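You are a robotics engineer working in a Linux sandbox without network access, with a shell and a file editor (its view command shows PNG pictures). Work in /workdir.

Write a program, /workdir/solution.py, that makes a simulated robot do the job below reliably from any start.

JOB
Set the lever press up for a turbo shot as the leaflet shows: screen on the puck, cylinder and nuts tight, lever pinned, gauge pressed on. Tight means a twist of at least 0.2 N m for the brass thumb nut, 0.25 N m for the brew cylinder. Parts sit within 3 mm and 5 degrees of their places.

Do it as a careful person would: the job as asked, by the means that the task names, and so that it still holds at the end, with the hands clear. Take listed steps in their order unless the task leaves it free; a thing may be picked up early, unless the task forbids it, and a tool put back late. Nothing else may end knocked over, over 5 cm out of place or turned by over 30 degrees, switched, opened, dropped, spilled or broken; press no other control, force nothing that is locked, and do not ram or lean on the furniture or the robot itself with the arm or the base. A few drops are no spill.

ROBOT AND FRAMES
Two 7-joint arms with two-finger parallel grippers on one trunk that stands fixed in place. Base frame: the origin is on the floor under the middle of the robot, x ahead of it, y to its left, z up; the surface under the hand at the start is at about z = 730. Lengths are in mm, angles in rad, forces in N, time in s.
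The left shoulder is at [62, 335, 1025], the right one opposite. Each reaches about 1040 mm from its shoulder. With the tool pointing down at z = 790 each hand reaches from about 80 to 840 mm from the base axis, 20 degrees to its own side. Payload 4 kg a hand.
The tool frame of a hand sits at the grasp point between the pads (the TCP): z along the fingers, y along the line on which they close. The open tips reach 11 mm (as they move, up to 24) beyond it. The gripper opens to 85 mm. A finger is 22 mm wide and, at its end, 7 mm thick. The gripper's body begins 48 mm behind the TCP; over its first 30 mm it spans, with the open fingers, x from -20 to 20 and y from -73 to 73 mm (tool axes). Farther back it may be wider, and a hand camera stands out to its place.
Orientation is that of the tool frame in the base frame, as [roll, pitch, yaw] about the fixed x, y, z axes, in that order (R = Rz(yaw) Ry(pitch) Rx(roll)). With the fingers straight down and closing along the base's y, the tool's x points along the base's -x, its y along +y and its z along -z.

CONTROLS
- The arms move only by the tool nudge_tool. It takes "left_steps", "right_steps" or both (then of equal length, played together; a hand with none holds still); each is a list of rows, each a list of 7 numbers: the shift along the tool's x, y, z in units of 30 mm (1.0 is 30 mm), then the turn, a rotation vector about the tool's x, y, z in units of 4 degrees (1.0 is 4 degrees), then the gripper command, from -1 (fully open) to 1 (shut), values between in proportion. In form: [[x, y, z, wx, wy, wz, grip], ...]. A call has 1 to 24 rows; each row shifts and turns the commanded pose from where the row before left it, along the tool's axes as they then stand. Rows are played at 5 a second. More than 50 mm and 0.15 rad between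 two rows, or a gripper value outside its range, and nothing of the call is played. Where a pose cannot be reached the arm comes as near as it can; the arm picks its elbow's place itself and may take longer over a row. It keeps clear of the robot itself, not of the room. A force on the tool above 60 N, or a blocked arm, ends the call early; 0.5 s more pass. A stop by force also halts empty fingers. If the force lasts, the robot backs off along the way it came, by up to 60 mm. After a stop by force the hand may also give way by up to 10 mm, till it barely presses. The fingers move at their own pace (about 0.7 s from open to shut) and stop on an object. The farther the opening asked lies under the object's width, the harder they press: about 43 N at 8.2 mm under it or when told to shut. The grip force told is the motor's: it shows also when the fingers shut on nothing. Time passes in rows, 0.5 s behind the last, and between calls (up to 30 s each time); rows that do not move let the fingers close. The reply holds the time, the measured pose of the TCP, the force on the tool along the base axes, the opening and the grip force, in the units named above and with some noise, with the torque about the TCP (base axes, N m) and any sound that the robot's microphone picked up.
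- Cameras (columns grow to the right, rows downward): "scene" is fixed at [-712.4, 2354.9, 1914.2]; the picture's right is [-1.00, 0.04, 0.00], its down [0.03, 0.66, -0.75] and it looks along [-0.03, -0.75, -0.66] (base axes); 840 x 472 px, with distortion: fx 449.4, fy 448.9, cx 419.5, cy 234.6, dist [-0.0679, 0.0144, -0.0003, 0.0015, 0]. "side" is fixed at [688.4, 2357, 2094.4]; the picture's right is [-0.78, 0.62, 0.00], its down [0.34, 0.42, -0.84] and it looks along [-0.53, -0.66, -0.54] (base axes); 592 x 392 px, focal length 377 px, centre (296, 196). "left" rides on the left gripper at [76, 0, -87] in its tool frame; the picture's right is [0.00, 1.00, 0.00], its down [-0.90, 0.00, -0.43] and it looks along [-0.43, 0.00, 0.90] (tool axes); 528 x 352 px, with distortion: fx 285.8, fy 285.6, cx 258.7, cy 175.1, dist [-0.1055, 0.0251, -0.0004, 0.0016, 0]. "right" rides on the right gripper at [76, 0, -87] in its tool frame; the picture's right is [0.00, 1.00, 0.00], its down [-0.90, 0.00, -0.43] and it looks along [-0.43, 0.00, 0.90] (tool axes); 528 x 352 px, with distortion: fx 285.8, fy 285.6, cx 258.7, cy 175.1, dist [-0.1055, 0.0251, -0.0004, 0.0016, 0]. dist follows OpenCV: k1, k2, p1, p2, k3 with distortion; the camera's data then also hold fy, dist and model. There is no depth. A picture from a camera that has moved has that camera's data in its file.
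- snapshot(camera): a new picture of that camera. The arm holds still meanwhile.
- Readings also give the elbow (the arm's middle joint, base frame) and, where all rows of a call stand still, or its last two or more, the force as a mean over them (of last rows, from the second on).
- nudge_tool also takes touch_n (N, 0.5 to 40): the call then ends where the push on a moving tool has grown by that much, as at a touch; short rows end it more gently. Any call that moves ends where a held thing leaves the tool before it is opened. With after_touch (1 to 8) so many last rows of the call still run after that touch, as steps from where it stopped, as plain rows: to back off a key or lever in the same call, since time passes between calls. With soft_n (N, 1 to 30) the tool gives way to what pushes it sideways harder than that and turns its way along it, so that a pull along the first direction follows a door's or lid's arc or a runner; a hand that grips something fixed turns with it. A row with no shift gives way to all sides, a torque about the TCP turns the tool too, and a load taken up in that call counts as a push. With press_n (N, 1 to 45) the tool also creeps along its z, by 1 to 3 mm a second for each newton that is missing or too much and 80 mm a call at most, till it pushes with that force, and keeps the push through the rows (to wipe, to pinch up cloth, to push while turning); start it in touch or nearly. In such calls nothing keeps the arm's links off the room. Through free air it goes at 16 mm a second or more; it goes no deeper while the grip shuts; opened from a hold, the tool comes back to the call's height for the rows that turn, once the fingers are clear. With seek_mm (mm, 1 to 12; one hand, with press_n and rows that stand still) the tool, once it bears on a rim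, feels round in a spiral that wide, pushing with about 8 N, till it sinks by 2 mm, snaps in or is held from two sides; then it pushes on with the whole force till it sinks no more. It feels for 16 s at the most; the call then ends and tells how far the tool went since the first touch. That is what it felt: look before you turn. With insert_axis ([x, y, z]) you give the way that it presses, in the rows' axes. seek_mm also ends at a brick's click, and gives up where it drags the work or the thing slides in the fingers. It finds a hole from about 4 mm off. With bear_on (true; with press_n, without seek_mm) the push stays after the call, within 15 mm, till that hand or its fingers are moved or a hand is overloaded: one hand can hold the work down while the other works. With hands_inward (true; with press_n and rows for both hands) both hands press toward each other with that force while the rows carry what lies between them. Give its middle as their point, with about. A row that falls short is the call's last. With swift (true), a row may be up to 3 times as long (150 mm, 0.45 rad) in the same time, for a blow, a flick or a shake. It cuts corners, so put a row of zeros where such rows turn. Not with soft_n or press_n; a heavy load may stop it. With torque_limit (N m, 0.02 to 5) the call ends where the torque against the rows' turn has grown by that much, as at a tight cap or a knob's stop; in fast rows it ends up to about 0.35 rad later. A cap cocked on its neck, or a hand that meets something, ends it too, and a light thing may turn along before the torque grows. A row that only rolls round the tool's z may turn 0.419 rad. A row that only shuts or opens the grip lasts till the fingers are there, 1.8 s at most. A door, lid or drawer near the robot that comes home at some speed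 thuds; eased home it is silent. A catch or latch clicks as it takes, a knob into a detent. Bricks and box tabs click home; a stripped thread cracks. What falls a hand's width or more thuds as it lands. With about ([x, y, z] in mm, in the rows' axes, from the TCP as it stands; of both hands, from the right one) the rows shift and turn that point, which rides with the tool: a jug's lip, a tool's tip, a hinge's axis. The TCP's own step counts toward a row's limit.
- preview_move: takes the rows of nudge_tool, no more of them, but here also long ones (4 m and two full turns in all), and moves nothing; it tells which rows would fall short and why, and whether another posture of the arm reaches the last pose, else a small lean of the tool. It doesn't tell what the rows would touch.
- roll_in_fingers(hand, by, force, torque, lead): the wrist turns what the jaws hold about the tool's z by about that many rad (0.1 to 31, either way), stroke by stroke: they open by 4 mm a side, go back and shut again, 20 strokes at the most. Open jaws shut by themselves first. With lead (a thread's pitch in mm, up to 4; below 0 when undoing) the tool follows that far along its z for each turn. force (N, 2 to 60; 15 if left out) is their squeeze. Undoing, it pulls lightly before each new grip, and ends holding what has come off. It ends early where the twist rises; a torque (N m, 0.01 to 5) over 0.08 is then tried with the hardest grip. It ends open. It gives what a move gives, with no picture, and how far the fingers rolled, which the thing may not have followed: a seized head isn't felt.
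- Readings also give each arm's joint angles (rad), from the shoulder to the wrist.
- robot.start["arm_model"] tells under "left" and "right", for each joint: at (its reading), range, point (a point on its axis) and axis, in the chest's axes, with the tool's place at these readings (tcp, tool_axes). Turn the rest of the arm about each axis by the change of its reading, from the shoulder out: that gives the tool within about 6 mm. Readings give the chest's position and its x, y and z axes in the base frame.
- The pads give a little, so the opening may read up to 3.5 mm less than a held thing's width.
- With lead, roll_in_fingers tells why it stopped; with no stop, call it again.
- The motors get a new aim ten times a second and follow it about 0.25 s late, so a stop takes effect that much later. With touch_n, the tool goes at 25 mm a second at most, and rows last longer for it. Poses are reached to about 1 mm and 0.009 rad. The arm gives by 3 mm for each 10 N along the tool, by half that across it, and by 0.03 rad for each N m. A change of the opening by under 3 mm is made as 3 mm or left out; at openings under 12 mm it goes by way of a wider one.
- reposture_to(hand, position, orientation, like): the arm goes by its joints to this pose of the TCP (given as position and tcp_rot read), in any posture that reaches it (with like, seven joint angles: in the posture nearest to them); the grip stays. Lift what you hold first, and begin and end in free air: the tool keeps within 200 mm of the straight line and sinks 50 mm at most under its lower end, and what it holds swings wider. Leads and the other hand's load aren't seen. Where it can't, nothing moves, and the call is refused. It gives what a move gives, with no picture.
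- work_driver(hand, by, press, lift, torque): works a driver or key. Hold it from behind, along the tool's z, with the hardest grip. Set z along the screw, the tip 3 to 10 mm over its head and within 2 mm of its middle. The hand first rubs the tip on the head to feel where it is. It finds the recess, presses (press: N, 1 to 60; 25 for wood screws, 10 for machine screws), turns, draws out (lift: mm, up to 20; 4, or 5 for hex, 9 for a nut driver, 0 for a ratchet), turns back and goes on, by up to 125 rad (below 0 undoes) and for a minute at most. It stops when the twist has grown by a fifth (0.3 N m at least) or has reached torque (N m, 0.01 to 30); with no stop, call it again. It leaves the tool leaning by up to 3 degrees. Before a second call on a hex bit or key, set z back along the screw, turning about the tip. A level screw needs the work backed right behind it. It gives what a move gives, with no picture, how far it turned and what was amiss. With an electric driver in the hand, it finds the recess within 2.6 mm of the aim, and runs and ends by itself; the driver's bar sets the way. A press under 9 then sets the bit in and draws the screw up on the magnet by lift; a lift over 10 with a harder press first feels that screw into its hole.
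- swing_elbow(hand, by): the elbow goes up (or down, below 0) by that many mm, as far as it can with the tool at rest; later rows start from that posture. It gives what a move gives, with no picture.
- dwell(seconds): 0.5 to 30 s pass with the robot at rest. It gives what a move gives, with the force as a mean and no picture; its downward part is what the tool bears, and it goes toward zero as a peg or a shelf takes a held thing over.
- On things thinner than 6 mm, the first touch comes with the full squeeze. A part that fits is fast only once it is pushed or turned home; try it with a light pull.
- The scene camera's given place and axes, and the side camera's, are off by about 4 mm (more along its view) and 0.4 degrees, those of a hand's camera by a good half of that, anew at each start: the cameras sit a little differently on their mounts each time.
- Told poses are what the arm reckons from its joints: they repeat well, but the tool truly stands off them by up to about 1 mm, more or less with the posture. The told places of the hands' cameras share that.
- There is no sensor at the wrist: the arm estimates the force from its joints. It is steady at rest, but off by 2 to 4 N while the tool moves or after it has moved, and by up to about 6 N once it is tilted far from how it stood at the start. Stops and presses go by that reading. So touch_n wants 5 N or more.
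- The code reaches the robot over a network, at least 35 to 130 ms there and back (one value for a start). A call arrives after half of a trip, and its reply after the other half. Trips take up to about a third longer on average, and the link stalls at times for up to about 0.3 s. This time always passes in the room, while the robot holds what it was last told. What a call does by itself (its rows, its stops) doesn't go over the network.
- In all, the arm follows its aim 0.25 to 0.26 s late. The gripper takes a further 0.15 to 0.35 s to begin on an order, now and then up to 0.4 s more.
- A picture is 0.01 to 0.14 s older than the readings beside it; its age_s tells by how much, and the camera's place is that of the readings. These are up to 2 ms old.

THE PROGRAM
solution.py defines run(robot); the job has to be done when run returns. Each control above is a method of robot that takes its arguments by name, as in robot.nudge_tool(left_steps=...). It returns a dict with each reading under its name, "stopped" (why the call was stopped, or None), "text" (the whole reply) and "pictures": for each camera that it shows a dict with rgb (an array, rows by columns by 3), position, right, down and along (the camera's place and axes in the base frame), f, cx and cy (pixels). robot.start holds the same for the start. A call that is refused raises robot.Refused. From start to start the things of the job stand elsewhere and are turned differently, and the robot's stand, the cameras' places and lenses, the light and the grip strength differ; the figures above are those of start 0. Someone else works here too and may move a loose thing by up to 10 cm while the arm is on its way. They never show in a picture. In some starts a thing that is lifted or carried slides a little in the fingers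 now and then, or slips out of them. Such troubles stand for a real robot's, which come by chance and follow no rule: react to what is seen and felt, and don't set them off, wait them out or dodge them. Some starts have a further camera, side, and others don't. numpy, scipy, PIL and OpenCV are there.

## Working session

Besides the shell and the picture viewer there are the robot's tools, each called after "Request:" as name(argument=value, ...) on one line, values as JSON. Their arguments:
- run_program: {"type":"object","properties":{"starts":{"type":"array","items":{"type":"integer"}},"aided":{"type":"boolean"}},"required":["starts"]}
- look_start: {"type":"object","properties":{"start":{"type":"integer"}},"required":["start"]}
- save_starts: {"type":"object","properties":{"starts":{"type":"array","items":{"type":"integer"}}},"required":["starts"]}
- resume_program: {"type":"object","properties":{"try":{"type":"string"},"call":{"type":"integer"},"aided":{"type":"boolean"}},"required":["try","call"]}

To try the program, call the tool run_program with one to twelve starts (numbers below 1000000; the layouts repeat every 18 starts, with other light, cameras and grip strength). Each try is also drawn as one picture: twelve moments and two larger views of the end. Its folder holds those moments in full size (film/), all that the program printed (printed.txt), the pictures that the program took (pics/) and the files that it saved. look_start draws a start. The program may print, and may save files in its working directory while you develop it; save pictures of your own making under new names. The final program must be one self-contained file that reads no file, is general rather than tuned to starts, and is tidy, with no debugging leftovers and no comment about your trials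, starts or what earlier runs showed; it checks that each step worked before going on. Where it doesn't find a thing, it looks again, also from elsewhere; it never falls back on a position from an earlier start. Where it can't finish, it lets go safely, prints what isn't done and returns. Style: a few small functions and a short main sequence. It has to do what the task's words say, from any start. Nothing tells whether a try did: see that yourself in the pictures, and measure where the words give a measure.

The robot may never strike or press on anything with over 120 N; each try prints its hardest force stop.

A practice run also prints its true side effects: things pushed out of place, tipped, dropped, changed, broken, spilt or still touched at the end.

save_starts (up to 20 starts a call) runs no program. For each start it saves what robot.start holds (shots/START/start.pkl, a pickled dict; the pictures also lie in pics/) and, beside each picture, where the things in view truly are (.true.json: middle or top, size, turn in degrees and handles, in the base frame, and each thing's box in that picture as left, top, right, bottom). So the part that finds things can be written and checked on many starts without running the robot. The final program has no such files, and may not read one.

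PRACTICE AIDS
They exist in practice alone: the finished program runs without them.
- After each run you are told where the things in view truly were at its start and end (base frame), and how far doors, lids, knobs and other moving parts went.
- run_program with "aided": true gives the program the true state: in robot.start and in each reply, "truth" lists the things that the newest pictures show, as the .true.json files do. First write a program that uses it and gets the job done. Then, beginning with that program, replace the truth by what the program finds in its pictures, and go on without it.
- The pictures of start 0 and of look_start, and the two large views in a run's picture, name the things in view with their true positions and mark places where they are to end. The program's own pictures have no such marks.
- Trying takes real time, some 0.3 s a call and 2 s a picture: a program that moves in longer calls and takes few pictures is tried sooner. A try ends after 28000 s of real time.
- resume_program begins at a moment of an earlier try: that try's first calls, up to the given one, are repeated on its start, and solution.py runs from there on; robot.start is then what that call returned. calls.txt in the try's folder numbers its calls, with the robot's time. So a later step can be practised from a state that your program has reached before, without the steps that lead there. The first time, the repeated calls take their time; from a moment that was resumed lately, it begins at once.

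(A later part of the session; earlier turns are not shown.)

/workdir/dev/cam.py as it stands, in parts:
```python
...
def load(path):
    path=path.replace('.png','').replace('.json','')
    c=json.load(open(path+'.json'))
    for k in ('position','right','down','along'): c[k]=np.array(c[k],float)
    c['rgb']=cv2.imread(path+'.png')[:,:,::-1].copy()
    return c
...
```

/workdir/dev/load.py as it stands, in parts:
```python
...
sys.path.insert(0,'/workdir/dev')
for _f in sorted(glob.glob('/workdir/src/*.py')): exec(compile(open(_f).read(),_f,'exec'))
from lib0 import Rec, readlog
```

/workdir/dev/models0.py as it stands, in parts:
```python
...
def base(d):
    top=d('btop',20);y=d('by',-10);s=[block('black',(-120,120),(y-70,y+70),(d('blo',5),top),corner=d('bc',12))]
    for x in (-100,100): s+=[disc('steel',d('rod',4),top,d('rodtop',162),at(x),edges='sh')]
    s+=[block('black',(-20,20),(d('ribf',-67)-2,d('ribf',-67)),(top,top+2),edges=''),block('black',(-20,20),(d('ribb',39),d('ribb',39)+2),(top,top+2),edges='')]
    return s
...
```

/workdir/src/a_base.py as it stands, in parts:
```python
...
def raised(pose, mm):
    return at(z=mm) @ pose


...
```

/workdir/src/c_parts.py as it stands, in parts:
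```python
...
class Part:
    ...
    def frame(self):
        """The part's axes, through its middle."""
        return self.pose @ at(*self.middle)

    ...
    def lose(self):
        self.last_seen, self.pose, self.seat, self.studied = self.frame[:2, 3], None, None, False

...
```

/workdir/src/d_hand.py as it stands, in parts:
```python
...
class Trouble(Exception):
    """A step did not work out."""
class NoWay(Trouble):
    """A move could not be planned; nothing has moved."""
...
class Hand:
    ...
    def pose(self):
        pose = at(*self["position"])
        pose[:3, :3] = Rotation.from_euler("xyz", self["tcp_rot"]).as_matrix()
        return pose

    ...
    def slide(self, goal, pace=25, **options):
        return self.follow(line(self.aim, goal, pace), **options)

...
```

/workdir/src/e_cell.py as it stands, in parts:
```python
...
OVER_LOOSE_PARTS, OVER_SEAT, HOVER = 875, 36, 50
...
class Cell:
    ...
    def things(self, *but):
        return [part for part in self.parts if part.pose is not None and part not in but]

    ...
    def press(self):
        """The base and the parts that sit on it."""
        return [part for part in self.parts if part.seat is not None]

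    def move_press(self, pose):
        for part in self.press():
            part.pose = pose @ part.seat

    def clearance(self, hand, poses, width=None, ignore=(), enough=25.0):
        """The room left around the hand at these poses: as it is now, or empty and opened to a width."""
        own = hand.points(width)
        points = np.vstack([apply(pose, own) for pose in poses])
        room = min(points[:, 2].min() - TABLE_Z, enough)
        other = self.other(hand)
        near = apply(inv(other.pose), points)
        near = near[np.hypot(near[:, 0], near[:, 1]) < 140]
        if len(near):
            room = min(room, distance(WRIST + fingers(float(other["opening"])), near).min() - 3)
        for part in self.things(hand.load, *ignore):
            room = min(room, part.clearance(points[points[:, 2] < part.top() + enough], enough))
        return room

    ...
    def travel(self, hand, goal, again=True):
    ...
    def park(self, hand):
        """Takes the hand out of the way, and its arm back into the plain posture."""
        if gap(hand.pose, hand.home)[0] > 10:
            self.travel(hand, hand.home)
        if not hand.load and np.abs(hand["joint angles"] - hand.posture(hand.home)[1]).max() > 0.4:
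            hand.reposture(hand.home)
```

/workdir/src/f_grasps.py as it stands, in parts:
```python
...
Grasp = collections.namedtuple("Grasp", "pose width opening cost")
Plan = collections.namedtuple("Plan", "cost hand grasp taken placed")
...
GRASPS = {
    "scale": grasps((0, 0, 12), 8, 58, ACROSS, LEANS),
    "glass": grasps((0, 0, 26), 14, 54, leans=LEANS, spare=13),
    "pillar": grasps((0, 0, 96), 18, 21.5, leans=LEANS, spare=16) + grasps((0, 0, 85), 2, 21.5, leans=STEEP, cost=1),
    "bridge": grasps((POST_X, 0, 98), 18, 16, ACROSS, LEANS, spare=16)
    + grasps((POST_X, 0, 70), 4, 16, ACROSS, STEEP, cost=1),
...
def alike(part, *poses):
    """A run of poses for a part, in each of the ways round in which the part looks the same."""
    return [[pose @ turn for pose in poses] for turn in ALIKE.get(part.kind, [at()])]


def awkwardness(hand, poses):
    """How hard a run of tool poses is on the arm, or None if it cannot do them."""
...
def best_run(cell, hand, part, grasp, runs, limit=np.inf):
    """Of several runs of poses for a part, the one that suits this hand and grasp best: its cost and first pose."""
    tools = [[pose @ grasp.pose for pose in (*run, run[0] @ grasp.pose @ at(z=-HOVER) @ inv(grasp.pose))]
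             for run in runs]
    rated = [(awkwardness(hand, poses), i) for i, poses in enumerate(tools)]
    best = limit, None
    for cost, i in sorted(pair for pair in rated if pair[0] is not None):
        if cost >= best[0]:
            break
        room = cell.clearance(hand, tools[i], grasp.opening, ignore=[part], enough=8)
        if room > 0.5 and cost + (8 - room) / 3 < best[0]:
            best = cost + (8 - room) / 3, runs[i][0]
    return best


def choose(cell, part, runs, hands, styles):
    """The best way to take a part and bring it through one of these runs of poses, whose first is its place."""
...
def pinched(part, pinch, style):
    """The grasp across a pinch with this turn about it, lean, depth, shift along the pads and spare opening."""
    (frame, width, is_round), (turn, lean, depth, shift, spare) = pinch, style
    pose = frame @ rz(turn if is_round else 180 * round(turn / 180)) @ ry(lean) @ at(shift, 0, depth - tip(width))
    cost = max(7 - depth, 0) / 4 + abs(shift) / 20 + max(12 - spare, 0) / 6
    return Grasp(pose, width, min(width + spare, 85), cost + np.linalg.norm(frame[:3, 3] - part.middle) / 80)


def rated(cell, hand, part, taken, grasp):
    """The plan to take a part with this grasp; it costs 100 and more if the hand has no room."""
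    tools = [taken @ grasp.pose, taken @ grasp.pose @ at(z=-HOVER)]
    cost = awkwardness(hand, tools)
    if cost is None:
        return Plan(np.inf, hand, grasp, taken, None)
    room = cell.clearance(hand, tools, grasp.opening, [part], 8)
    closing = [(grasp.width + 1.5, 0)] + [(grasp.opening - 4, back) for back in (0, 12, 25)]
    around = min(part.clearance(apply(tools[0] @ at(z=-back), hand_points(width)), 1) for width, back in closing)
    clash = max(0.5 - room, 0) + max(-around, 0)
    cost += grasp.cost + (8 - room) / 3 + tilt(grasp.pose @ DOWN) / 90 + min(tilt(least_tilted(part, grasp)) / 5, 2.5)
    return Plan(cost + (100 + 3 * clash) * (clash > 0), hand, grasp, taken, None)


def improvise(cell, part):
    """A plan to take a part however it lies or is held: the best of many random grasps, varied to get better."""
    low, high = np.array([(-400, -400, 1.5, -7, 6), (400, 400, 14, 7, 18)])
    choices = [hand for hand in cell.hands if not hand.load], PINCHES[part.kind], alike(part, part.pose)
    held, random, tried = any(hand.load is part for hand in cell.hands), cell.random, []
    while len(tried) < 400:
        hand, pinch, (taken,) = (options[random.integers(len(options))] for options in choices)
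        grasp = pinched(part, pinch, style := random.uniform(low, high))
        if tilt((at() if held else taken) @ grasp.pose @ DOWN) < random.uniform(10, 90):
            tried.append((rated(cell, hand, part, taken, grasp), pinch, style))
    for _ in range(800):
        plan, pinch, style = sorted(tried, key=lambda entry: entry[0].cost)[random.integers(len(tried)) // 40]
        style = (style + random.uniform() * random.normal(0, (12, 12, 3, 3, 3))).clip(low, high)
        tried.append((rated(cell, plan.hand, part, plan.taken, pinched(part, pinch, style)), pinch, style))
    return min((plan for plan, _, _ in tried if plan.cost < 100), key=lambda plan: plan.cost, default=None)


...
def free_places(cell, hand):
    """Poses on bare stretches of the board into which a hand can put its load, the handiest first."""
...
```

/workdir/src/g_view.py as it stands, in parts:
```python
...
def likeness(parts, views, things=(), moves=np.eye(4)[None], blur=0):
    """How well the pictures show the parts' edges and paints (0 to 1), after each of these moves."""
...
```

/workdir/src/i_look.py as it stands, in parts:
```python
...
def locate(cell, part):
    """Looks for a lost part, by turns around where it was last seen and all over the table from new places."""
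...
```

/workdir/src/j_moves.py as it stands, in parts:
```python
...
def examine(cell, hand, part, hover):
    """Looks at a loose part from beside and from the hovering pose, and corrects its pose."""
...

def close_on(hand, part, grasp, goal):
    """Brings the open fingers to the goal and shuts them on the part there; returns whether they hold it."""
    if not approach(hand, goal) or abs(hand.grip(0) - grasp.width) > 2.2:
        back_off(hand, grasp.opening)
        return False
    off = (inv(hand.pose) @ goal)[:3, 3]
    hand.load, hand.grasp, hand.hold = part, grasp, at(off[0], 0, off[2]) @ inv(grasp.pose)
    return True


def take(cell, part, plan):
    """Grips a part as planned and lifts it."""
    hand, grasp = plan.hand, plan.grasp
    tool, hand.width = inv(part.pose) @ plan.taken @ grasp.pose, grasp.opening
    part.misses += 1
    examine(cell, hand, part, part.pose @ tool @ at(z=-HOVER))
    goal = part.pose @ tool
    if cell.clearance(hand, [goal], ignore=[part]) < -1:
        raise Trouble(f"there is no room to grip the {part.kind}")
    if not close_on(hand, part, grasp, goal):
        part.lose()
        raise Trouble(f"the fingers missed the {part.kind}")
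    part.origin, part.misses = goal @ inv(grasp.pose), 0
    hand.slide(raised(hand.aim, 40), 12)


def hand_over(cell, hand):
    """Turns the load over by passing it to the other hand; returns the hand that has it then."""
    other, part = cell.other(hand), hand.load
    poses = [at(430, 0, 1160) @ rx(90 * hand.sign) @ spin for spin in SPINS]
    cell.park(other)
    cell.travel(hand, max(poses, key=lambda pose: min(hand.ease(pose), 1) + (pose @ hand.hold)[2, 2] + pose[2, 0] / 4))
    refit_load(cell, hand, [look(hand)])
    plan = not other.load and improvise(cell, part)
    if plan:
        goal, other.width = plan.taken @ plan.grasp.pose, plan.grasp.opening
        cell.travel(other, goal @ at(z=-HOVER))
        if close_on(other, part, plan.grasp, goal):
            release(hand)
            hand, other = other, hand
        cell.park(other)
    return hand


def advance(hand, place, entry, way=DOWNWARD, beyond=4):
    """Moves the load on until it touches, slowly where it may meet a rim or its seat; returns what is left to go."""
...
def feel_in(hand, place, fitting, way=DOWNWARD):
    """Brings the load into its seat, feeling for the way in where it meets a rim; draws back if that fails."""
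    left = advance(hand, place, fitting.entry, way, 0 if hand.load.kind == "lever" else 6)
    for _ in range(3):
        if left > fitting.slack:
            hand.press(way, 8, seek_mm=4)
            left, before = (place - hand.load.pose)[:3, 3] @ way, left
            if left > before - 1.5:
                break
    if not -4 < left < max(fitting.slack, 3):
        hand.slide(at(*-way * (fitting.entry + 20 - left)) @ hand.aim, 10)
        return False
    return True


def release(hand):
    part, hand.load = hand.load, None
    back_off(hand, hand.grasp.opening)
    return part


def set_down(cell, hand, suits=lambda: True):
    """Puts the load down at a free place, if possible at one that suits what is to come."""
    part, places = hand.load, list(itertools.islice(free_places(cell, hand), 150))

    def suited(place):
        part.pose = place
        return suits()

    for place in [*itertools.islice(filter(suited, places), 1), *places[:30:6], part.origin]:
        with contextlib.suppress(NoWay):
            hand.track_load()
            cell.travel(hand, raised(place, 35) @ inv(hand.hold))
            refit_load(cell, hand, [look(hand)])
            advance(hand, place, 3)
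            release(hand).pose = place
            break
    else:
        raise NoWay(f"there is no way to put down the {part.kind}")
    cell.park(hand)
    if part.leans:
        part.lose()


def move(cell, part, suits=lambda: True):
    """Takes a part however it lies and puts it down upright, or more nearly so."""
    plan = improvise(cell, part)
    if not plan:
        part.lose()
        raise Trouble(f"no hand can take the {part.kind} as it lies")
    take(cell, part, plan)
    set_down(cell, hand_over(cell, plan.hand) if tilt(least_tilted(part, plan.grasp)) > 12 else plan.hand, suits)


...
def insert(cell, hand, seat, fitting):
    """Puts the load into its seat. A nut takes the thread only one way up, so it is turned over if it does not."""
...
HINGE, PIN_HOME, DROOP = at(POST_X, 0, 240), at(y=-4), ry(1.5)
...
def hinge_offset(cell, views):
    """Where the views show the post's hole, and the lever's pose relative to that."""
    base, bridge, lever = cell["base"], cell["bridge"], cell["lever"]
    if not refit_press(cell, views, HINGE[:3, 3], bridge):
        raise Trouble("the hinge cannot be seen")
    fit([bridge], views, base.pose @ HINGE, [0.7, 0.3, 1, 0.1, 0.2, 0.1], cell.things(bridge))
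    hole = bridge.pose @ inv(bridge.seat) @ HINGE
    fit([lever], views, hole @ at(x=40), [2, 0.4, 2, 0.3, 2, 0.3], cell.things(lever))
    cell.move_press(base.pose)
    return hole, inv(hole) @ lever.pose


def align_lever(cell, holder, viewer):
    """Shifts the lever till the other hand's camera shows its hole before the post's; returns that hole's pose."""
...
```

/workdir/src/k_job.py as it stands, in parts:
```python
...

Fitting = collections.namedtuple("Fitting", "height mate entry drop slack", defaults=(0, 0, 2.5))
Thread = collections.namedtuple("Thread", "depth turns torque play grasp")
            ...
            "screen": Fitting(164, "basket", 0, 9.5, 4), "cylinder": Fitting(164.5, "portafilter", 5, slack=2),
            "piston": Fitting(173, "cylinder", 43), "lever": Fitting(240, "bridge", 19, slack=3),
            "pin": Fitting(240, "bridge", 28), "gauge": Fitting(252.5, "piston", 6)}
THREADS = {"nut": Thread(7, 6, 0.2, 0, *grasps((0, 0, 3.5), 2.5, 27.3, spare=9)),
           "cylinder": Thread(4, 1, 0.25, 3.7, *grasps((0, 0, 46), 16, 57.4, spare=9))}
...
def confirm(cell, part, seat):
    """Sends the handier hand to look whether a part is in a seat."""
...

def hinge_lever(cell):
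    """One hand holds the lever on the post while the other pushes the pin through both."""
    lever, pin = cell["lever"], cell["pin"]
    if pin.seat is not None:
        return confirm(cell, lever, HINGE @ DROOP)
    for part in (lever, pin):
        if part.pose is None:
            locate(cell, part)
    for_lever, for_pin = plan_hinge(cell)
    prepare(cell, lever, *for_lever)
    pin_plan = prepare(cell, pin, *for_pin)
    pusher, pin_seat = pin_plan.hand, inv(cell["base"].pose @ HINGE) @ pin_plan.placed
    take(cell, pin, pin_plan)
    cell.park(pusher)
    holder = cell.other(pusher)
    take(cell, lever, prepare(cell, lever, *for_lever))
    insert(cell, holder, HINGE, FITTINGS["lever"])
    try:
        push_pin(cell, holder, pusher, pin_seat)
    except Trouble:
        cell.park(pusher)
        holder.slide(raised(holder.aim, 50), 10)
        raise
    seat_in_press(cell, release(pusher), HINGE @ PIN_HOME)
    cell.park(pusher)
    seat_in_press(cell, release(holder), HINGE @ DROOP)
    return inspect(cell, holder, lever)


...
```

View /workdir/v/a.png

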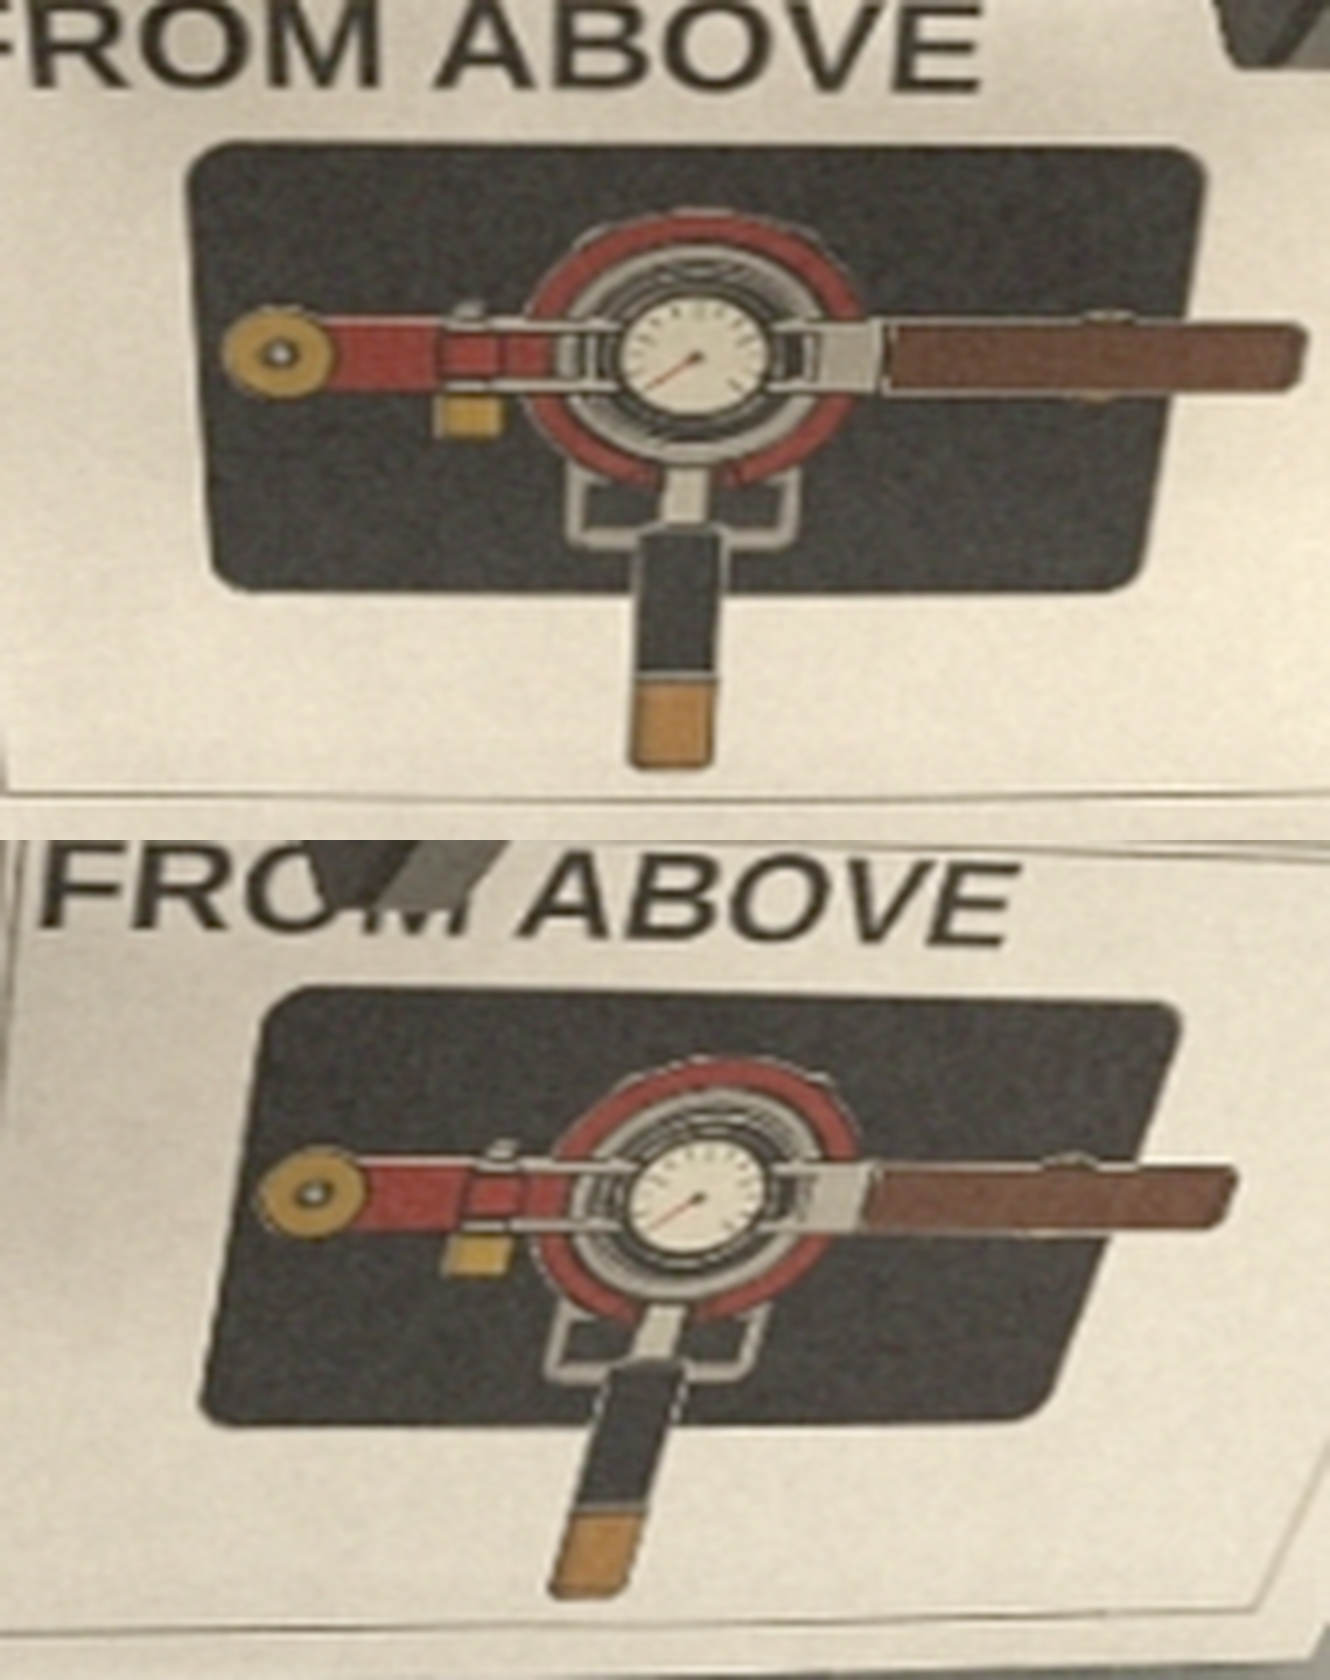

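```bash
cd /workdir && python3 - <<'E'
def sub(p,old,new):
    p='/workdir/src/'+p;s=open(p).read();assert s.count(old)==1,(p,old);open(p,'w').write(s.replace(old,new))
sub('j_moves.py','''    left = advance(hand, place, fitting.entry, way, 0 if hand.load.kind == "lever" else 6)
    for _ in range(3):
        if left > fitting.slack:
            hand.press(way, 8, seek_mm=4)
            left, before = (place - hand.load.pose)[:3, 3] @ way, left
            if left > before - 1.5:
                break
    if not -4 < left < max(fitting.slack, 3):
        hand.slide(at(*-way * (fitting.entry + 20 - left)) @ hand.aim, 10)
        return False
    return True
''','''    left = advance(hand, place, fitting.entry, way, 6 if fitting.pressed else 0)
    for _ in range(3):
        if left > fitting.slack and fitting.pressed:
            hand.press(way, 8, seek_mm=4)
            left, before = (place - hand.load.pose)[:3, 3] @ way, left
            if left > before - 1.5:
                break
    if -4 < left < max(fitting.slack, 3):
        return True
    out = at(*-way * (fitting.entry + 20 - left)) @ hand.aim
    caught_in_thread = hand.load.kind in THREADS and hand.slide(out, 4, touch_n=10)
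    if not caught_in_thread:
        hand.slide(out, 10)
    return bool(caught_in_thread)
''')
sub('k_job.py','''"height mate entry drop slack", defaults=(0, 0, 2.5))''','''"height mate entry drop slack pressed", defaults=(0, 0, 2.5, True))''')
sub('k_job.py','''Fitting(240, "bridge", 19, slack=3)''','''Fitting(240, "bridge", 19, slack=5, pressed=False)''')
sub('j_moves.py','''    cell.move_press(base.pose)
    return hole, inv(hole) @ lever.pose
''','''    cell.move_press(base.pose)
    if likeness([lever], views, cell.things(lever))[0] < 0.5 * SURE["lever"]:
        raise Trouble("the lever does not lie level at the hinge")
    return hole, inv(hole) @ lever.pose
''')
sub('k_job.py','''def hinge_lever(cell):
    """One hand holds the lever on the post while the other pushes the pin through both."""
    lever, pin = cell["lever"], cell["pin"]
    if pin.seat is not None:
        return confirm(cell, lever, HINGE @ DROOP)
''','''def draw_pin(cell, pin):
    """Pulls the pin out of the post again, and puts it down."""
    plan = choose(cell, pin, alike(pin, pin.pose @ at(y=-35)), cell.hands, GRASPS["pin"])
    if not plan:
        raise NoWay("no hand gets to the pin in the post")
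    if not close_on(cell, pin, plan):
        raise Trouble("the fingers missed the pin in the post")
    pin.seat = None
    plan.hand.slide(at(*-35 * pin.pose[:3, 1]) @ plan.hand.aim, 3)
    set_down(cell, plan.hand)


def hinge_lever(cell):
    """One hand holds the lever on the post while the other pushes the pin through both."""
    lever, pin = cell["lever"], cell["pin"]
    if pin.seat is not None:
        with contextlib.suppress(Trouble):
            return confirm(cell, lever, HINGE @ DROOP)
        lever.pose = lever.seat = None
        locate(cell, lever)
        draw_pin(cell, pin)
''')
sub('j_moves.py','''def close_on(hand, part, grasp, goal):
    """Brings the open fingers to the goal and shuts them on the part there; returns whether they hold it."""
    if not approach''','''def close_on(cell, part, plan):
    """Brings the open fingers around the part and shuts them; returns whether they hold it."""
    hand, grasp, goal = plan.hand, plan.grasp, plan.taken @ plan.grasp.pose
    hand.width = grasp.opening
    if gap(hand.pose, goal @ at(z=-HOVER))[0] > 15:
        cell.travel(hand, goal @ at(z=-HOVER))
    if not approach''')
sub('j_moves.py','''    tool, hand.width = inv(part.pose) @ plan.taken @ grasp.pose, grasp.opening
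    part.misses += 1
    examine(cell, hand, part, part.pose @ tool @ at(z=-HOVER))
    goal = part.pose @ tool
    if cell.clearance(hand, [goal], ignore=[part]) < -1:
        raise Trouble(f"there is no room to grip the {part.kind}")
    if not close_on(hand, part, grasp, goal):
        part.lose()
        raise Trouble(f"the fingers missed the {part.kind}")
    part.origin, part.misses = goal @ inv(grasp.pose), 0
''','''    way_round, hand.width = inv(part.pose) @ plan.taken, grasp.opening
    part.misses += 1
    examine(cell, hand, part, plan.taken @ grasp.pose @ at(z=-HOVER))
    plan = plan._replace(taken=part.pose @ way_round)
    if cell.clearance(hand, [plan.taken @ grasp.pose], ignore=[part]) < -1:
        raise Trouble(f"there is no room to grip the {part.kind}")
    if not close_on(cell, part, plan):
        part.lose()
        raise Trouble(f"the fingers missed the {part.kind}")
    part.origin, part.misses = plan.taken, 0
''')
sub('j_moves.py','''    if plan:
        goal, other.width = plan.taken @ plan.grasp.pose, plan.grasp.opening
        cell.travel(other, goal @ at(z=-HOVER))
        if close_on(other, part, plan.grasp, goal):
            release(hand)
            hand, other = other, hand
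        cell.park(other)
    return hand
''','''    if plan and close_on(cell, part, plan):
        release(hand)
        hand, other = other, hand
    cell.park(other)
    return hand
''')
sub('f_grasps.py','''    """The plan to take a part with this grasp; it costs 100 and more if the hand has no room."""
    tools = [taken @ grasp.pose, taken @ grasp.pose @ at(z=-HOVER)]
    cost = awkwardness(hand, tools)
    if cost is None:
        return Plan(np.inf, hand, grasp, taken, None)
''','''    """The plan to take a part with this grasp; it costs 100 and more if the hand has no room."""
    tools = [taken @ grasp.pose, taken @ grasp.pose @ at(z=-HOVER)]
    cost = awkwardness(hand, tools)
    if cost is None:
        return Plan(np.inf, hand, grasp, taken, None)
    (most_upright,) = min(alike(part, at()), key=lambda turn: round((turn[0] @ grasp.pose)[2, 2], 3))
    taken, grasp = taken @ inv(most_upright), grasp._replace(pose=most_upright @ grasp.pose)
''')
sub('f_grasps.py','''            tried.append((rated(cell, hand, part, taken, grasp), pinch, style))
    for _ in range(800):
        plan, pinch, style = sorted(tried, key=lambda entry: entry[0].cost)[random.integers(len(tried)) // 40]
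        style = (style + random.uniform() * random.normal(0, (12, 12, 3, 3, 3))).clip(low, high)
        tried.append((rated(cell, plan.hand, part, plan.taken, pinched(part, pinch, style)), pinch, style))
    return min((plan for plan, _, _ in tried if plan.cost < 100), key=lambda plan: plan.cost, default=None)
''','''            tried.append((rated(cell, hand, part, taken, grasp), taken, pinch, style))
    for _ in range(800):
        plan, taken, pinch, style = sorted(tried, key=lambda entry: entry[0].cost)[random.integers(len(tried)) // 40]
        style = (style + random.uniform() * random.normal(0, (12, 12, 3, 3, 3))).clip(low, high)
        tried.append((rated(cell, plan.hand, part, taken, pinched(part, pinch, style)), taken, pinch, style))
    return min((plan for plan, *_ in tried if plan.cost < 100), key=lambda plan: plan.cost, default=None)
''')
sub('e_cell.py','''        if gap(hand.pose, hand.home)[0] > 10:
            self.travel(hand, hand.home)
''','''        goal = raised(hand.home, -170) if hand.load else hand.home
        if gap(hand.pose, goal)[0] > 10:
            self.travel(hand, goal)
''')
E
grep -n "park(" src/*.py; cat dev/dry2.py; cat dev/par.sh
```

```text
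src/e_cell.py:121:    def park(self, hand):
src/i_look.py:40:        cell.park(hand)
src/i_look.py:73:            cell.park(hand)
src/j_moves.py:70:    cell.park(other)
src/j_moves.py:77:    cell.park(other)
src/j_moves.py:134:    cell.park(hand)
src/j_moves.py:174:        cell.park(hand)
src/k_job.py:129:    cell.park(pusher)
src/k_job.py:136:        cell.park(pusher)
src/k_job.py:140:    cell.park(pusher)
src/k_job.py:152:        cell.park(hand)
"""python3 dev/dry2.py starts... : plays the program on a perfect robot with vision stubbed, to find planning errors"""
import sys,os; sys.path.insert(0,'/workdir/dev')
import wrap
from wrap import P,np,pickle,at,S
from scipy.spatial.transform import Rotation
class Dry:
    Refused=KeyError
    def __init__(s,start): s.start=start; s.r=dict(start); s.r.update(stopped=None,text=''); s.r.pop('pictures'); s.r.pop('truth',0); s.turn=0
    def set(s,h,T): s.r[h+'_position']=T[:3,3].tolist();s.r[h+'_tcp_rot']=Rotation.from_matrix(T[:3,:3]).as_euler('xyz').tolist()
    def nudge_tool(s,**k):
        r=s.r=dict(s.r);r['stopped']=None;r.pop('heard',0)
        for h in('left','right'):
            if h+'_steps' not in k: continue
            T=at(*r[h+'_position']);T[:3,:3]=Rotation.from_euler('xyz',r[h+'_tcp_rot']).as_matrix();rows=k[h+'_steps']
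            for w in rows:
                w=np.array(w);pure=np.abs(w[:5]).max()<1e-9
                assert np.linalg.norm(w[:3])*30<=50 and np.radians(np.linalg.norm(w[3:6])*4)<=(.419 if pure else .15),w
                M=P.spun(np.radians(w[3:6]*4));M[:3,3]=w[:3]*30;T=T@M
            hand=S.cell and S.cell.hands[h=='right']
            if k.get('touch_n')==6 and hand.load and s.floor is not None and (over:=((T@hand.hold)[:3,3]-s.floor[0])@s.floor[1])>0: T=at(*-over*s.floor[1])@T;r['stopped']='as much as was asked'
            if 'insert_axis' in k and abs(T[2,:3]@k['insert_axis'])<.3: T=T@at(*np.array(k['insert_axis'])*24)
            s.set(h,T);r[h+'_opening']=max((1-w[6])*42.5,s.w[h] if w[6]>.99 else 0);r['t']+=.5+.2*len(rows)
            if 'torque_limit' in k:
                s.turn+=1
                if s.turn%2==0: r['stopped']='torque grew'
            r[h+'_ft_torque']=[0,0,.6*(w[6]>.99 and len(rows)==1)*1.5]
            if 'press_n' in k: r['heard']='snap'
        return r
    def reposture_to(s,hand,position,orientation,like):
        s.r=dict(s.r);s.r[hand+'_position']=position;s.r[hand+'_tcp_rot']=orientation;s.r[hand+'_joint angles']=like;return s.r
    def dwell(s,**k): return s.r
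class NoRec:
    def __init__(s,r): s._r=r;s.start=r.start;s.Refused=r.Refused
wrap.Rec.__init__=NoRec.__init__;wrap.Rec.__getattr__=lambda s,n:getattr(s._r,n)
def stub(n):
    def find(scan,parts,things):
        F=pickle.load(open(f'/tmp/found{n}.pkl','rb'))
        for p,(k,pose) in zip(S.cell.parts,F):
            if p.pose is None: p.pose=pose
    P.find=find;P.Scan=lambda *a:None;P.calibrate=lambda *a:None
    def look(h): S.pic+=1
    P.look=look;P.settle=lambda *a:setattr(S,'merit',1) or 1;P.read_needle=P.refit_load=P.refit_lever=lambda *a:None;P.refit_press=lambda *a:True;P.hinge_offset=lambda c,v:(c['base'].pose@P.HINGE,at());P.misfit=lambda c,p,v:(1,0,0,p.pose)
take,tighten,descend=P.take,P.tighten,P.advance
def take2(cell,part,plan): D.w[plan.hand.side]=plan.grasp.width;return take(cell,part,plan)
def tighten2(cell,part,th): D.w=dict(left=th.grasp.width,right=th.grasp.width);return tighten(cell,part,th)
def descend2(hand,place,entry,way=P.DOWNWARD,*a): D.floor=(place[:3,3],way);return descend(hand,place,entry,way,*a)
P.take,P.tighten,P.advance=take2,tighten2,descend2
way0=P.Cell.way
def way(cell,hand,goal,pace):
    t=P.time.process_time()
    try:
        r=way0(cell,hand,goal,pace);t=P.time.process_time()-t;S.wt=getattr(S,'wt',0)+t
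        if t>1.5 or len(r)>70: print('   way %.1fs %d rows'%(t,len(r)),hand.aim[:3,3].round(),goal[:3,3].round())
        return r
    except P.NoWay as e:
        import traceback,collections
        why=collections.Counter()
        rooms=[cell.clearance(hand,[p]) for p in (hand.aim,goal)]
        print('   NOWAY in',[f.name for f in traceback.extract_stack()[-6:-1]],hand.side,hand.load and hand.load.kind,'rooms',np.round(rooms,1))
        for p in(hand.aim,goal): print('     ',p[:3,3].round(),'z',p[:3,2].round(2),'x',p[:3,0].round(2),'ease %.2f'%hand.ease(p),hand.posture(p)[0].round(),hand.posture(p)[1].round(2))
        pickle.dump((wrap.state(cell),dict(hand.reading),[h.reading for h in cell.hands],hand.side,goal),open(f'/tmp/noway{S.start}.pkl','wb'))
        if os.environ.get('STOP'): raise SystemError
        raise
P.Cell.way=way
os.makedirs('/tmp/dry',exist_ok=True);os.chdir('/tmp/dry')
full=os.environ.get('V');log0=wrap.log
wrap.log=lambda *a: log0(*a) if full or a[0] in('plan','set down','hinge','improvise') else None
for n in map(int,sys.argv[1:]):
    print('#### start',n);S.n=S.pic=S.step=0;S.cell=None;S.start=n;stub(n);D=Dry(pickle.load(open(f'/workdir/shots/{n}/start.pkl','rb')));D.w={};D.floor=None
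    with P.contextlib.suppress(SystemError): wrap.run(D)
    print('calls',S.n,'t',round(S.t),'pics',S.pic,'way cpu %.0f'%S.wt);S.wt=0
#!/bin/bash
# par.sh script args... : splits the args over two processes
export OPENBLAS_NUM_THREADS=1; ulimit -v 1900000; s=$1; shift; a=("$@"); n=$(( (${#a[@]}+1)/2 ))
timeout 570 python3 $s "${a[@]:0:$n}" > /tmp/o1 2>&1 &
timeout 570 python3 $s "${a[@]:$n}" > /tmp/o2 2>&1; wait; cat /tmp/o1 /tmp/o2
```

```bash
cd /workdir; ls /tmp/found*.pkl | tr '\n' ' '; STOP=1 bash dev/par.sh dev/dry2.py 0 2 3 4 7 9 11 14 16 71 2>&1 | grep -E "####|Trouble|Not done|NOWAY|calls|Error|improvise|set down|Traceback|way " | cut -c1-150
```

```text
/tmp/found0.pkl /tmp/found1.pkl /tmp/found10.pkl /tmp/found11.pkl /tmp/found12.pkl /tmp/found13.pkl /tmp/found14.pkl /tmp/found15.pkl /tmp/found16.pkl /tmp/found2.pkl /tmp/found3.pkl /tmp/found4.pkl /tmp/found5.pkl /tmp/found6.pkl /tmp/found7.pkl /tmp/found71.pkl /tmp/found8.pkl /tmp/found9.pkl #### start 0
   way 1.7s 32 rows [ 420. -560.  910.] [382. 208. 998.]
calls 413 t 761 pics 77 way cpu 13
#### start 2
calls 413 t 742 pics 78 way cpu 10
#### start 3
281  484 improvise pin tilt 0 ('left', np.float64(1.0), 42, 'lean 0->0') cpu 7
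293  510 set down pin [422.  87. 748.] cpu 1
378  673 improvise lever tilt 28 ('right', np.float64(1.8), 22, 'lean 1->27') cpu 6
392  706 set down lever [ 477. -274.  751.] cpu 2
calls 438 t 805 pics 84 way cpu 13
#### start 4
367  658 improvise pin tilt 0 ('left', np.float64(1.1), 42, 'lean 0->0') cpu 8
380  690 set down pin [ 456. -162.  748.] cpu 3
calls 429 t 799 pics 81 way cpu 15
#### start 7
280  478 improvise pin tilt 0 ('left', np.float64(1.2), 42, 'lean 0->0') cpu 6
293  506 set down pin [377.  84. 748.] cpu 1
379  678 improvise pin tilt 0 ('right', np.float64(1.1), 42, 'lean 1->1') cpu 6
391  701 set down pin [377.  84. 748.] cpu 10
391  701 improvise pin tilt 0 ('right', np.float64(1.1), 42, 'lean 1->1') cpu 6
403  725 set down pin [377.  84. 748.] cpu 11
403  725 improvise pin tilt 0 ('right', np.float64(1.1), 42, 'lean 1->1') cpu 7
415  748 set down pin [377.  84. 748.] cpu 10
Trouble: the pin does not lie handily yet.
415  748 improvise pin tilt 0 ('left', np.float64(1.4), 42, 'lean 1->1') cpu 7
427  770 set down pin [378. 114. 748.] cpu 1
calls 474 t 871 pics 93 way cpu 12
#### start 9
364  644 improvise lever tilt 15 ('right', np.float64(6.3), 22, 'lean 4->19') cpu 5
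376  672 set down lever [ 480. -139.  751.] cpu 2
376  672 improvise pin tilt 0 ('right', np.float64(1.8), 42, 'lean 4->4') cpu 9
389  698 set down pin [411. 129. 748.] cpu 13
389  698 improvise pin tilt 0 ('left', np.float64(1.3), 42, 'lean 0->0') cpu 8
401  725 set down pin [411. 129. 748.] cpu 2
   way 1.5s 28 rows [ 489.  155. 1005.] [483. 119. 996.]
calls 450 t 831 pics 87 way cpu 13
#### start 11
206  344 improvise nut tilt 39 ('left', np.float64(1.1), 27.5, 'lean 4->39') cpu 5
220  374 set down nut [420. 200. 747.] cpu 2
calls 428 t 782 pics 81 way cpu 14
#### start 14
205  344 improvise nut tilt 4 ('left', np.float64(1.9), 27.5, 'lean 4->0') cpu 6
218  372 set down nut [421.  77. 747.] cpu 1
376  665 improvise pin tilt 0 ('right', np.float64(1.6), 42, 'lean 11->4') cpu 6
389  697 set down pin [420.  47. 748.] cpu 2
calls 435 t 796 pics 84 way cpu 10
#### start 16
207  347 improvise nut tilt 0 ('left', np.float64(1.3), 27.5, 'lean 0->0') cpu 5
220  373 set down nut [469.  79. 747.] cpu 1
   way 2.9s 41 rows [ 548.  102. 1005.] [540.  72. 989.]
calls 428 t 794 pics 81 way cpu 12
#### start 71
363  636 improvise pin tilt 0 ('right', np.float64(1.1), 42, 'lean 0->0') cpu 6
376  669 set down pin [435.  72. 746.] cpu 2
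calls 424 t 775 pics 81 way cpu 10
```

```bash
cd /workdir && cat > dev/edit.py <<'E'
def sub(p,old,new):
    p='/workdir/src/'+p;s=open(p).read();assert s.count(old)==1,(p,s.count(old),old);open(p,'w').write(s.replace(old,new))
E
python3 - <<'E'
import sys; sys.path.insert(0,'/workdir/dev')
from edit import sub
sub('e_cell.py','''ignore=(), enough=25.0):''','''ignore=(), enough=25.0, alone=False):''')
sub('e_cell.py','''        if len(near):
''','''        if len(near) and not alone:
''')
sub('f_grasps.py','''ignore=[part], enough=8)''','''ignore=[part], enough=8, alone=True)''')
sub('f_grasps.py','''    return Grasp(pose, width, min(width + spare, 85), cost + np.linalg.norm(frame[:3, 3] - part.middle) / 80)''','''    cost += width / 60 + np.linalg.norm(frame[:3, 3] - part.middle) / 80
    return Grasp(pose, width, min(width + spare, 85), cost)''')
sub('j_moves.py','''    part, places = hand.load, list(itertools.islice(free_places(cell, hand), 150))
''','''    part, (places, others) = hand.load, itertools.tee(itertools.islice(free_places(cell, hand), 400))
''')
sub('j_moves.py','''*places[:30:6], part.origin]''','''*itertools.islice(others, 0, 30, 6), part.origin]''')
E
STOP=1 bash dev/par.sh dev/dry2.py 7 3 14 9 71 4 2>&1 | grep -E "####|Trouble|Not done|NOWAY|calls|Error|improvise|set down|Traceback|way " | cut -c1-150
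```

```text
#### start 7
280  478 improvise pin tilt 0 ('left', np.float64(1.9), 42, 'lean 0->0') cpu 6
293  506 set down pin [377.  84. 748.] cpu 1
379  678 improvise pin tilt 0 ('right', np.float64(1.8), 42, 'lean 1->1') cpu 7
391  701 set down pin [378. 114. 748.] cpu 1
calls 438 t 803 pics 84 way cpu 11
#### start 3
281  484 improvise pin tilt 0 ('left', np.float64(1.7), 42, 'lean 0->0') cpu 6
293  510 set down pin [422.  87. 748.] cpu 1
378  673 improvise lever tilt 28 ('right', np.float64(2.1), 22, 'lean 1->27') cpu 6
392  706 set down lever [ 477. -274.  751.] cpu 1
calls 438 t 805 pics 84 way cpu 12
#### start 14
205  344 improvise nut tilt 4 ('left', np.float64(2.4), 27.5, 'lean 4->0') cpu 5
218  372 set down nut [421.  77. 747.] cpu 1
376  665 improvise pin tilt 0 ('right', np.float64(2.3), 42, 'lean 10->5') cpu 6
389  697 set down pin [420.  47. 748.] cpu 1
calls 435 t 796 pics 84 way cpu 9
#### start 9
364  644 improvise lever tilt 15 ('right', np.float64(6.7), 22, 'lean 4->19') cpu 6
376  672 set down lever [ 480. -139.  751.] cpu 1
376  672 improvise pin tilt 0 ('right', np.float64(2.5), 42, 'lean 4->4') cpu 9
388  698 set down pin [411. 129. 748.] cpu 1
   way 1.6s 28 rows [ 489.  155. 1005.] [483. 119. 996.]
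calls 437 t 804 pics 84 way cpu 11
#### start 71
363  636 improvise pin tilt 0 ('right', np.float64(1.8), 42, 'lean 0->0') cpu 6
376  669 set down pin [435.  72. 746.] cpu 1
calls 424 t 775 pics 81 way cpu 11
#### start 4
367  658 improvise pin tilt 0 ('left', np.float64(1.8), 42, 'lean 0->0') cpu 7
380  690 set down pin [ 456. -162.  748.] cpu 2
calls 429 t 799 pics 81 way cpu 15
```

```bash
cd /workdir && python3 - <<'E'
import sys; sys.path.insert(0,'/workdir/dev')
from edit import sub
sub('j_moves.py','''    plan = improvise(cell, part)
    if not plan:
        part.lose()
''','''    plan = part.misses < 3 and choose(cell, part, alike(part, raised(part.pose, 40)), cell.hands, GRASPS[part.kind])
    plan = plan if plan and plan.cost < 5 else improvise(cell, part) or plan
    if not plan:
        part.lose()
''')
E
STOP=1 bash dev/par.sh dev/dry2.py 7 3 14 9 71 4 11 16 2>&1 | grep -E "####|Trouble|Not done|NOWAY|calls|Error|improvise|set down|Traceback|way " | cut -c1-150
```

```text
#### start 7
293  507 set down pin [377.  84. 748.] cpu 0
379  679 improvise pin tilt 0 ('right', np.float64(1.8), 42, 'lean 1->1') cpu 8
391  702 set down pin [378. 114. 748.] cpu 1
calls 438 t 804 pics 84 way cpu 11
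#### start 3
293  511 set down pin [422.  87. 748.] cpu 1
378  673 improvise lever tilt 28 ('right', np.float64(2.1), 22, 'lean 2->27') cpu 6
390  697 set down lever [ 477. -274.  751.] cpu 1
calls 436 t 796 pics 84 way cpu 13
#### start 14
205  344 improvise nut tilt 4 ('left', np.float64(2.4), 27.5, 'lean 4->0') cpu 6
218  372 set down nut [421.  77. 747.] cpu 1
389  695 set down pin [420.  47. 748.] cpu 1
calls 436 t 796 pics 84 way cpu 9
#### start 9
364  644 improvise lever tilt 15 ('right', np.float64(6.7), 22, 'lean 4->19') cpu 5
376  672 set down lever [ 480. -139.  751.] cpu 1
376  672 improvise pin tilt 0 ('right', np.float64(2.5), 42, 'lean 4->4') cpu 8
388  698 set down pin [411. 129. 748.] cpu 1
calls 437 t 804 pics 84 way cpu 11
#### start 71
363  636 improvise pin tilt 0 ('right', np.float64(1.8), 42, 'lean 0->0') cpu 8
376  669 set down pin [435.  72. 746.] cpu 2
calls 424 t 775 pics 81 way cpu 12
#### start 4
367  658 improvise pin tilt 0 ('left', np.float64(1.8), 42, 'lean 0->0') cpu 7
380  690 set down pin [ 456. -162.  748.] cpu 2
calls 429 t 799 pics 81 way cpu 15
#### start 11
206  344 improvise nut tilt 39 ('left', np.float64(1.6), 27.5, 'lean 4->39') cpu 5
220  374 set down nut [420. 200. 747.] cpu 1
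calls 428 t 782 pics 81 way cpu 13
#### start 16
219  373 set down nut [469.  79. 747.] cpu 1
   way 2.8s 41 rows [ 548.  102. 1005.] [540.  72. 989.]
calls 427 t 794 pics 81 way cpu 13
```

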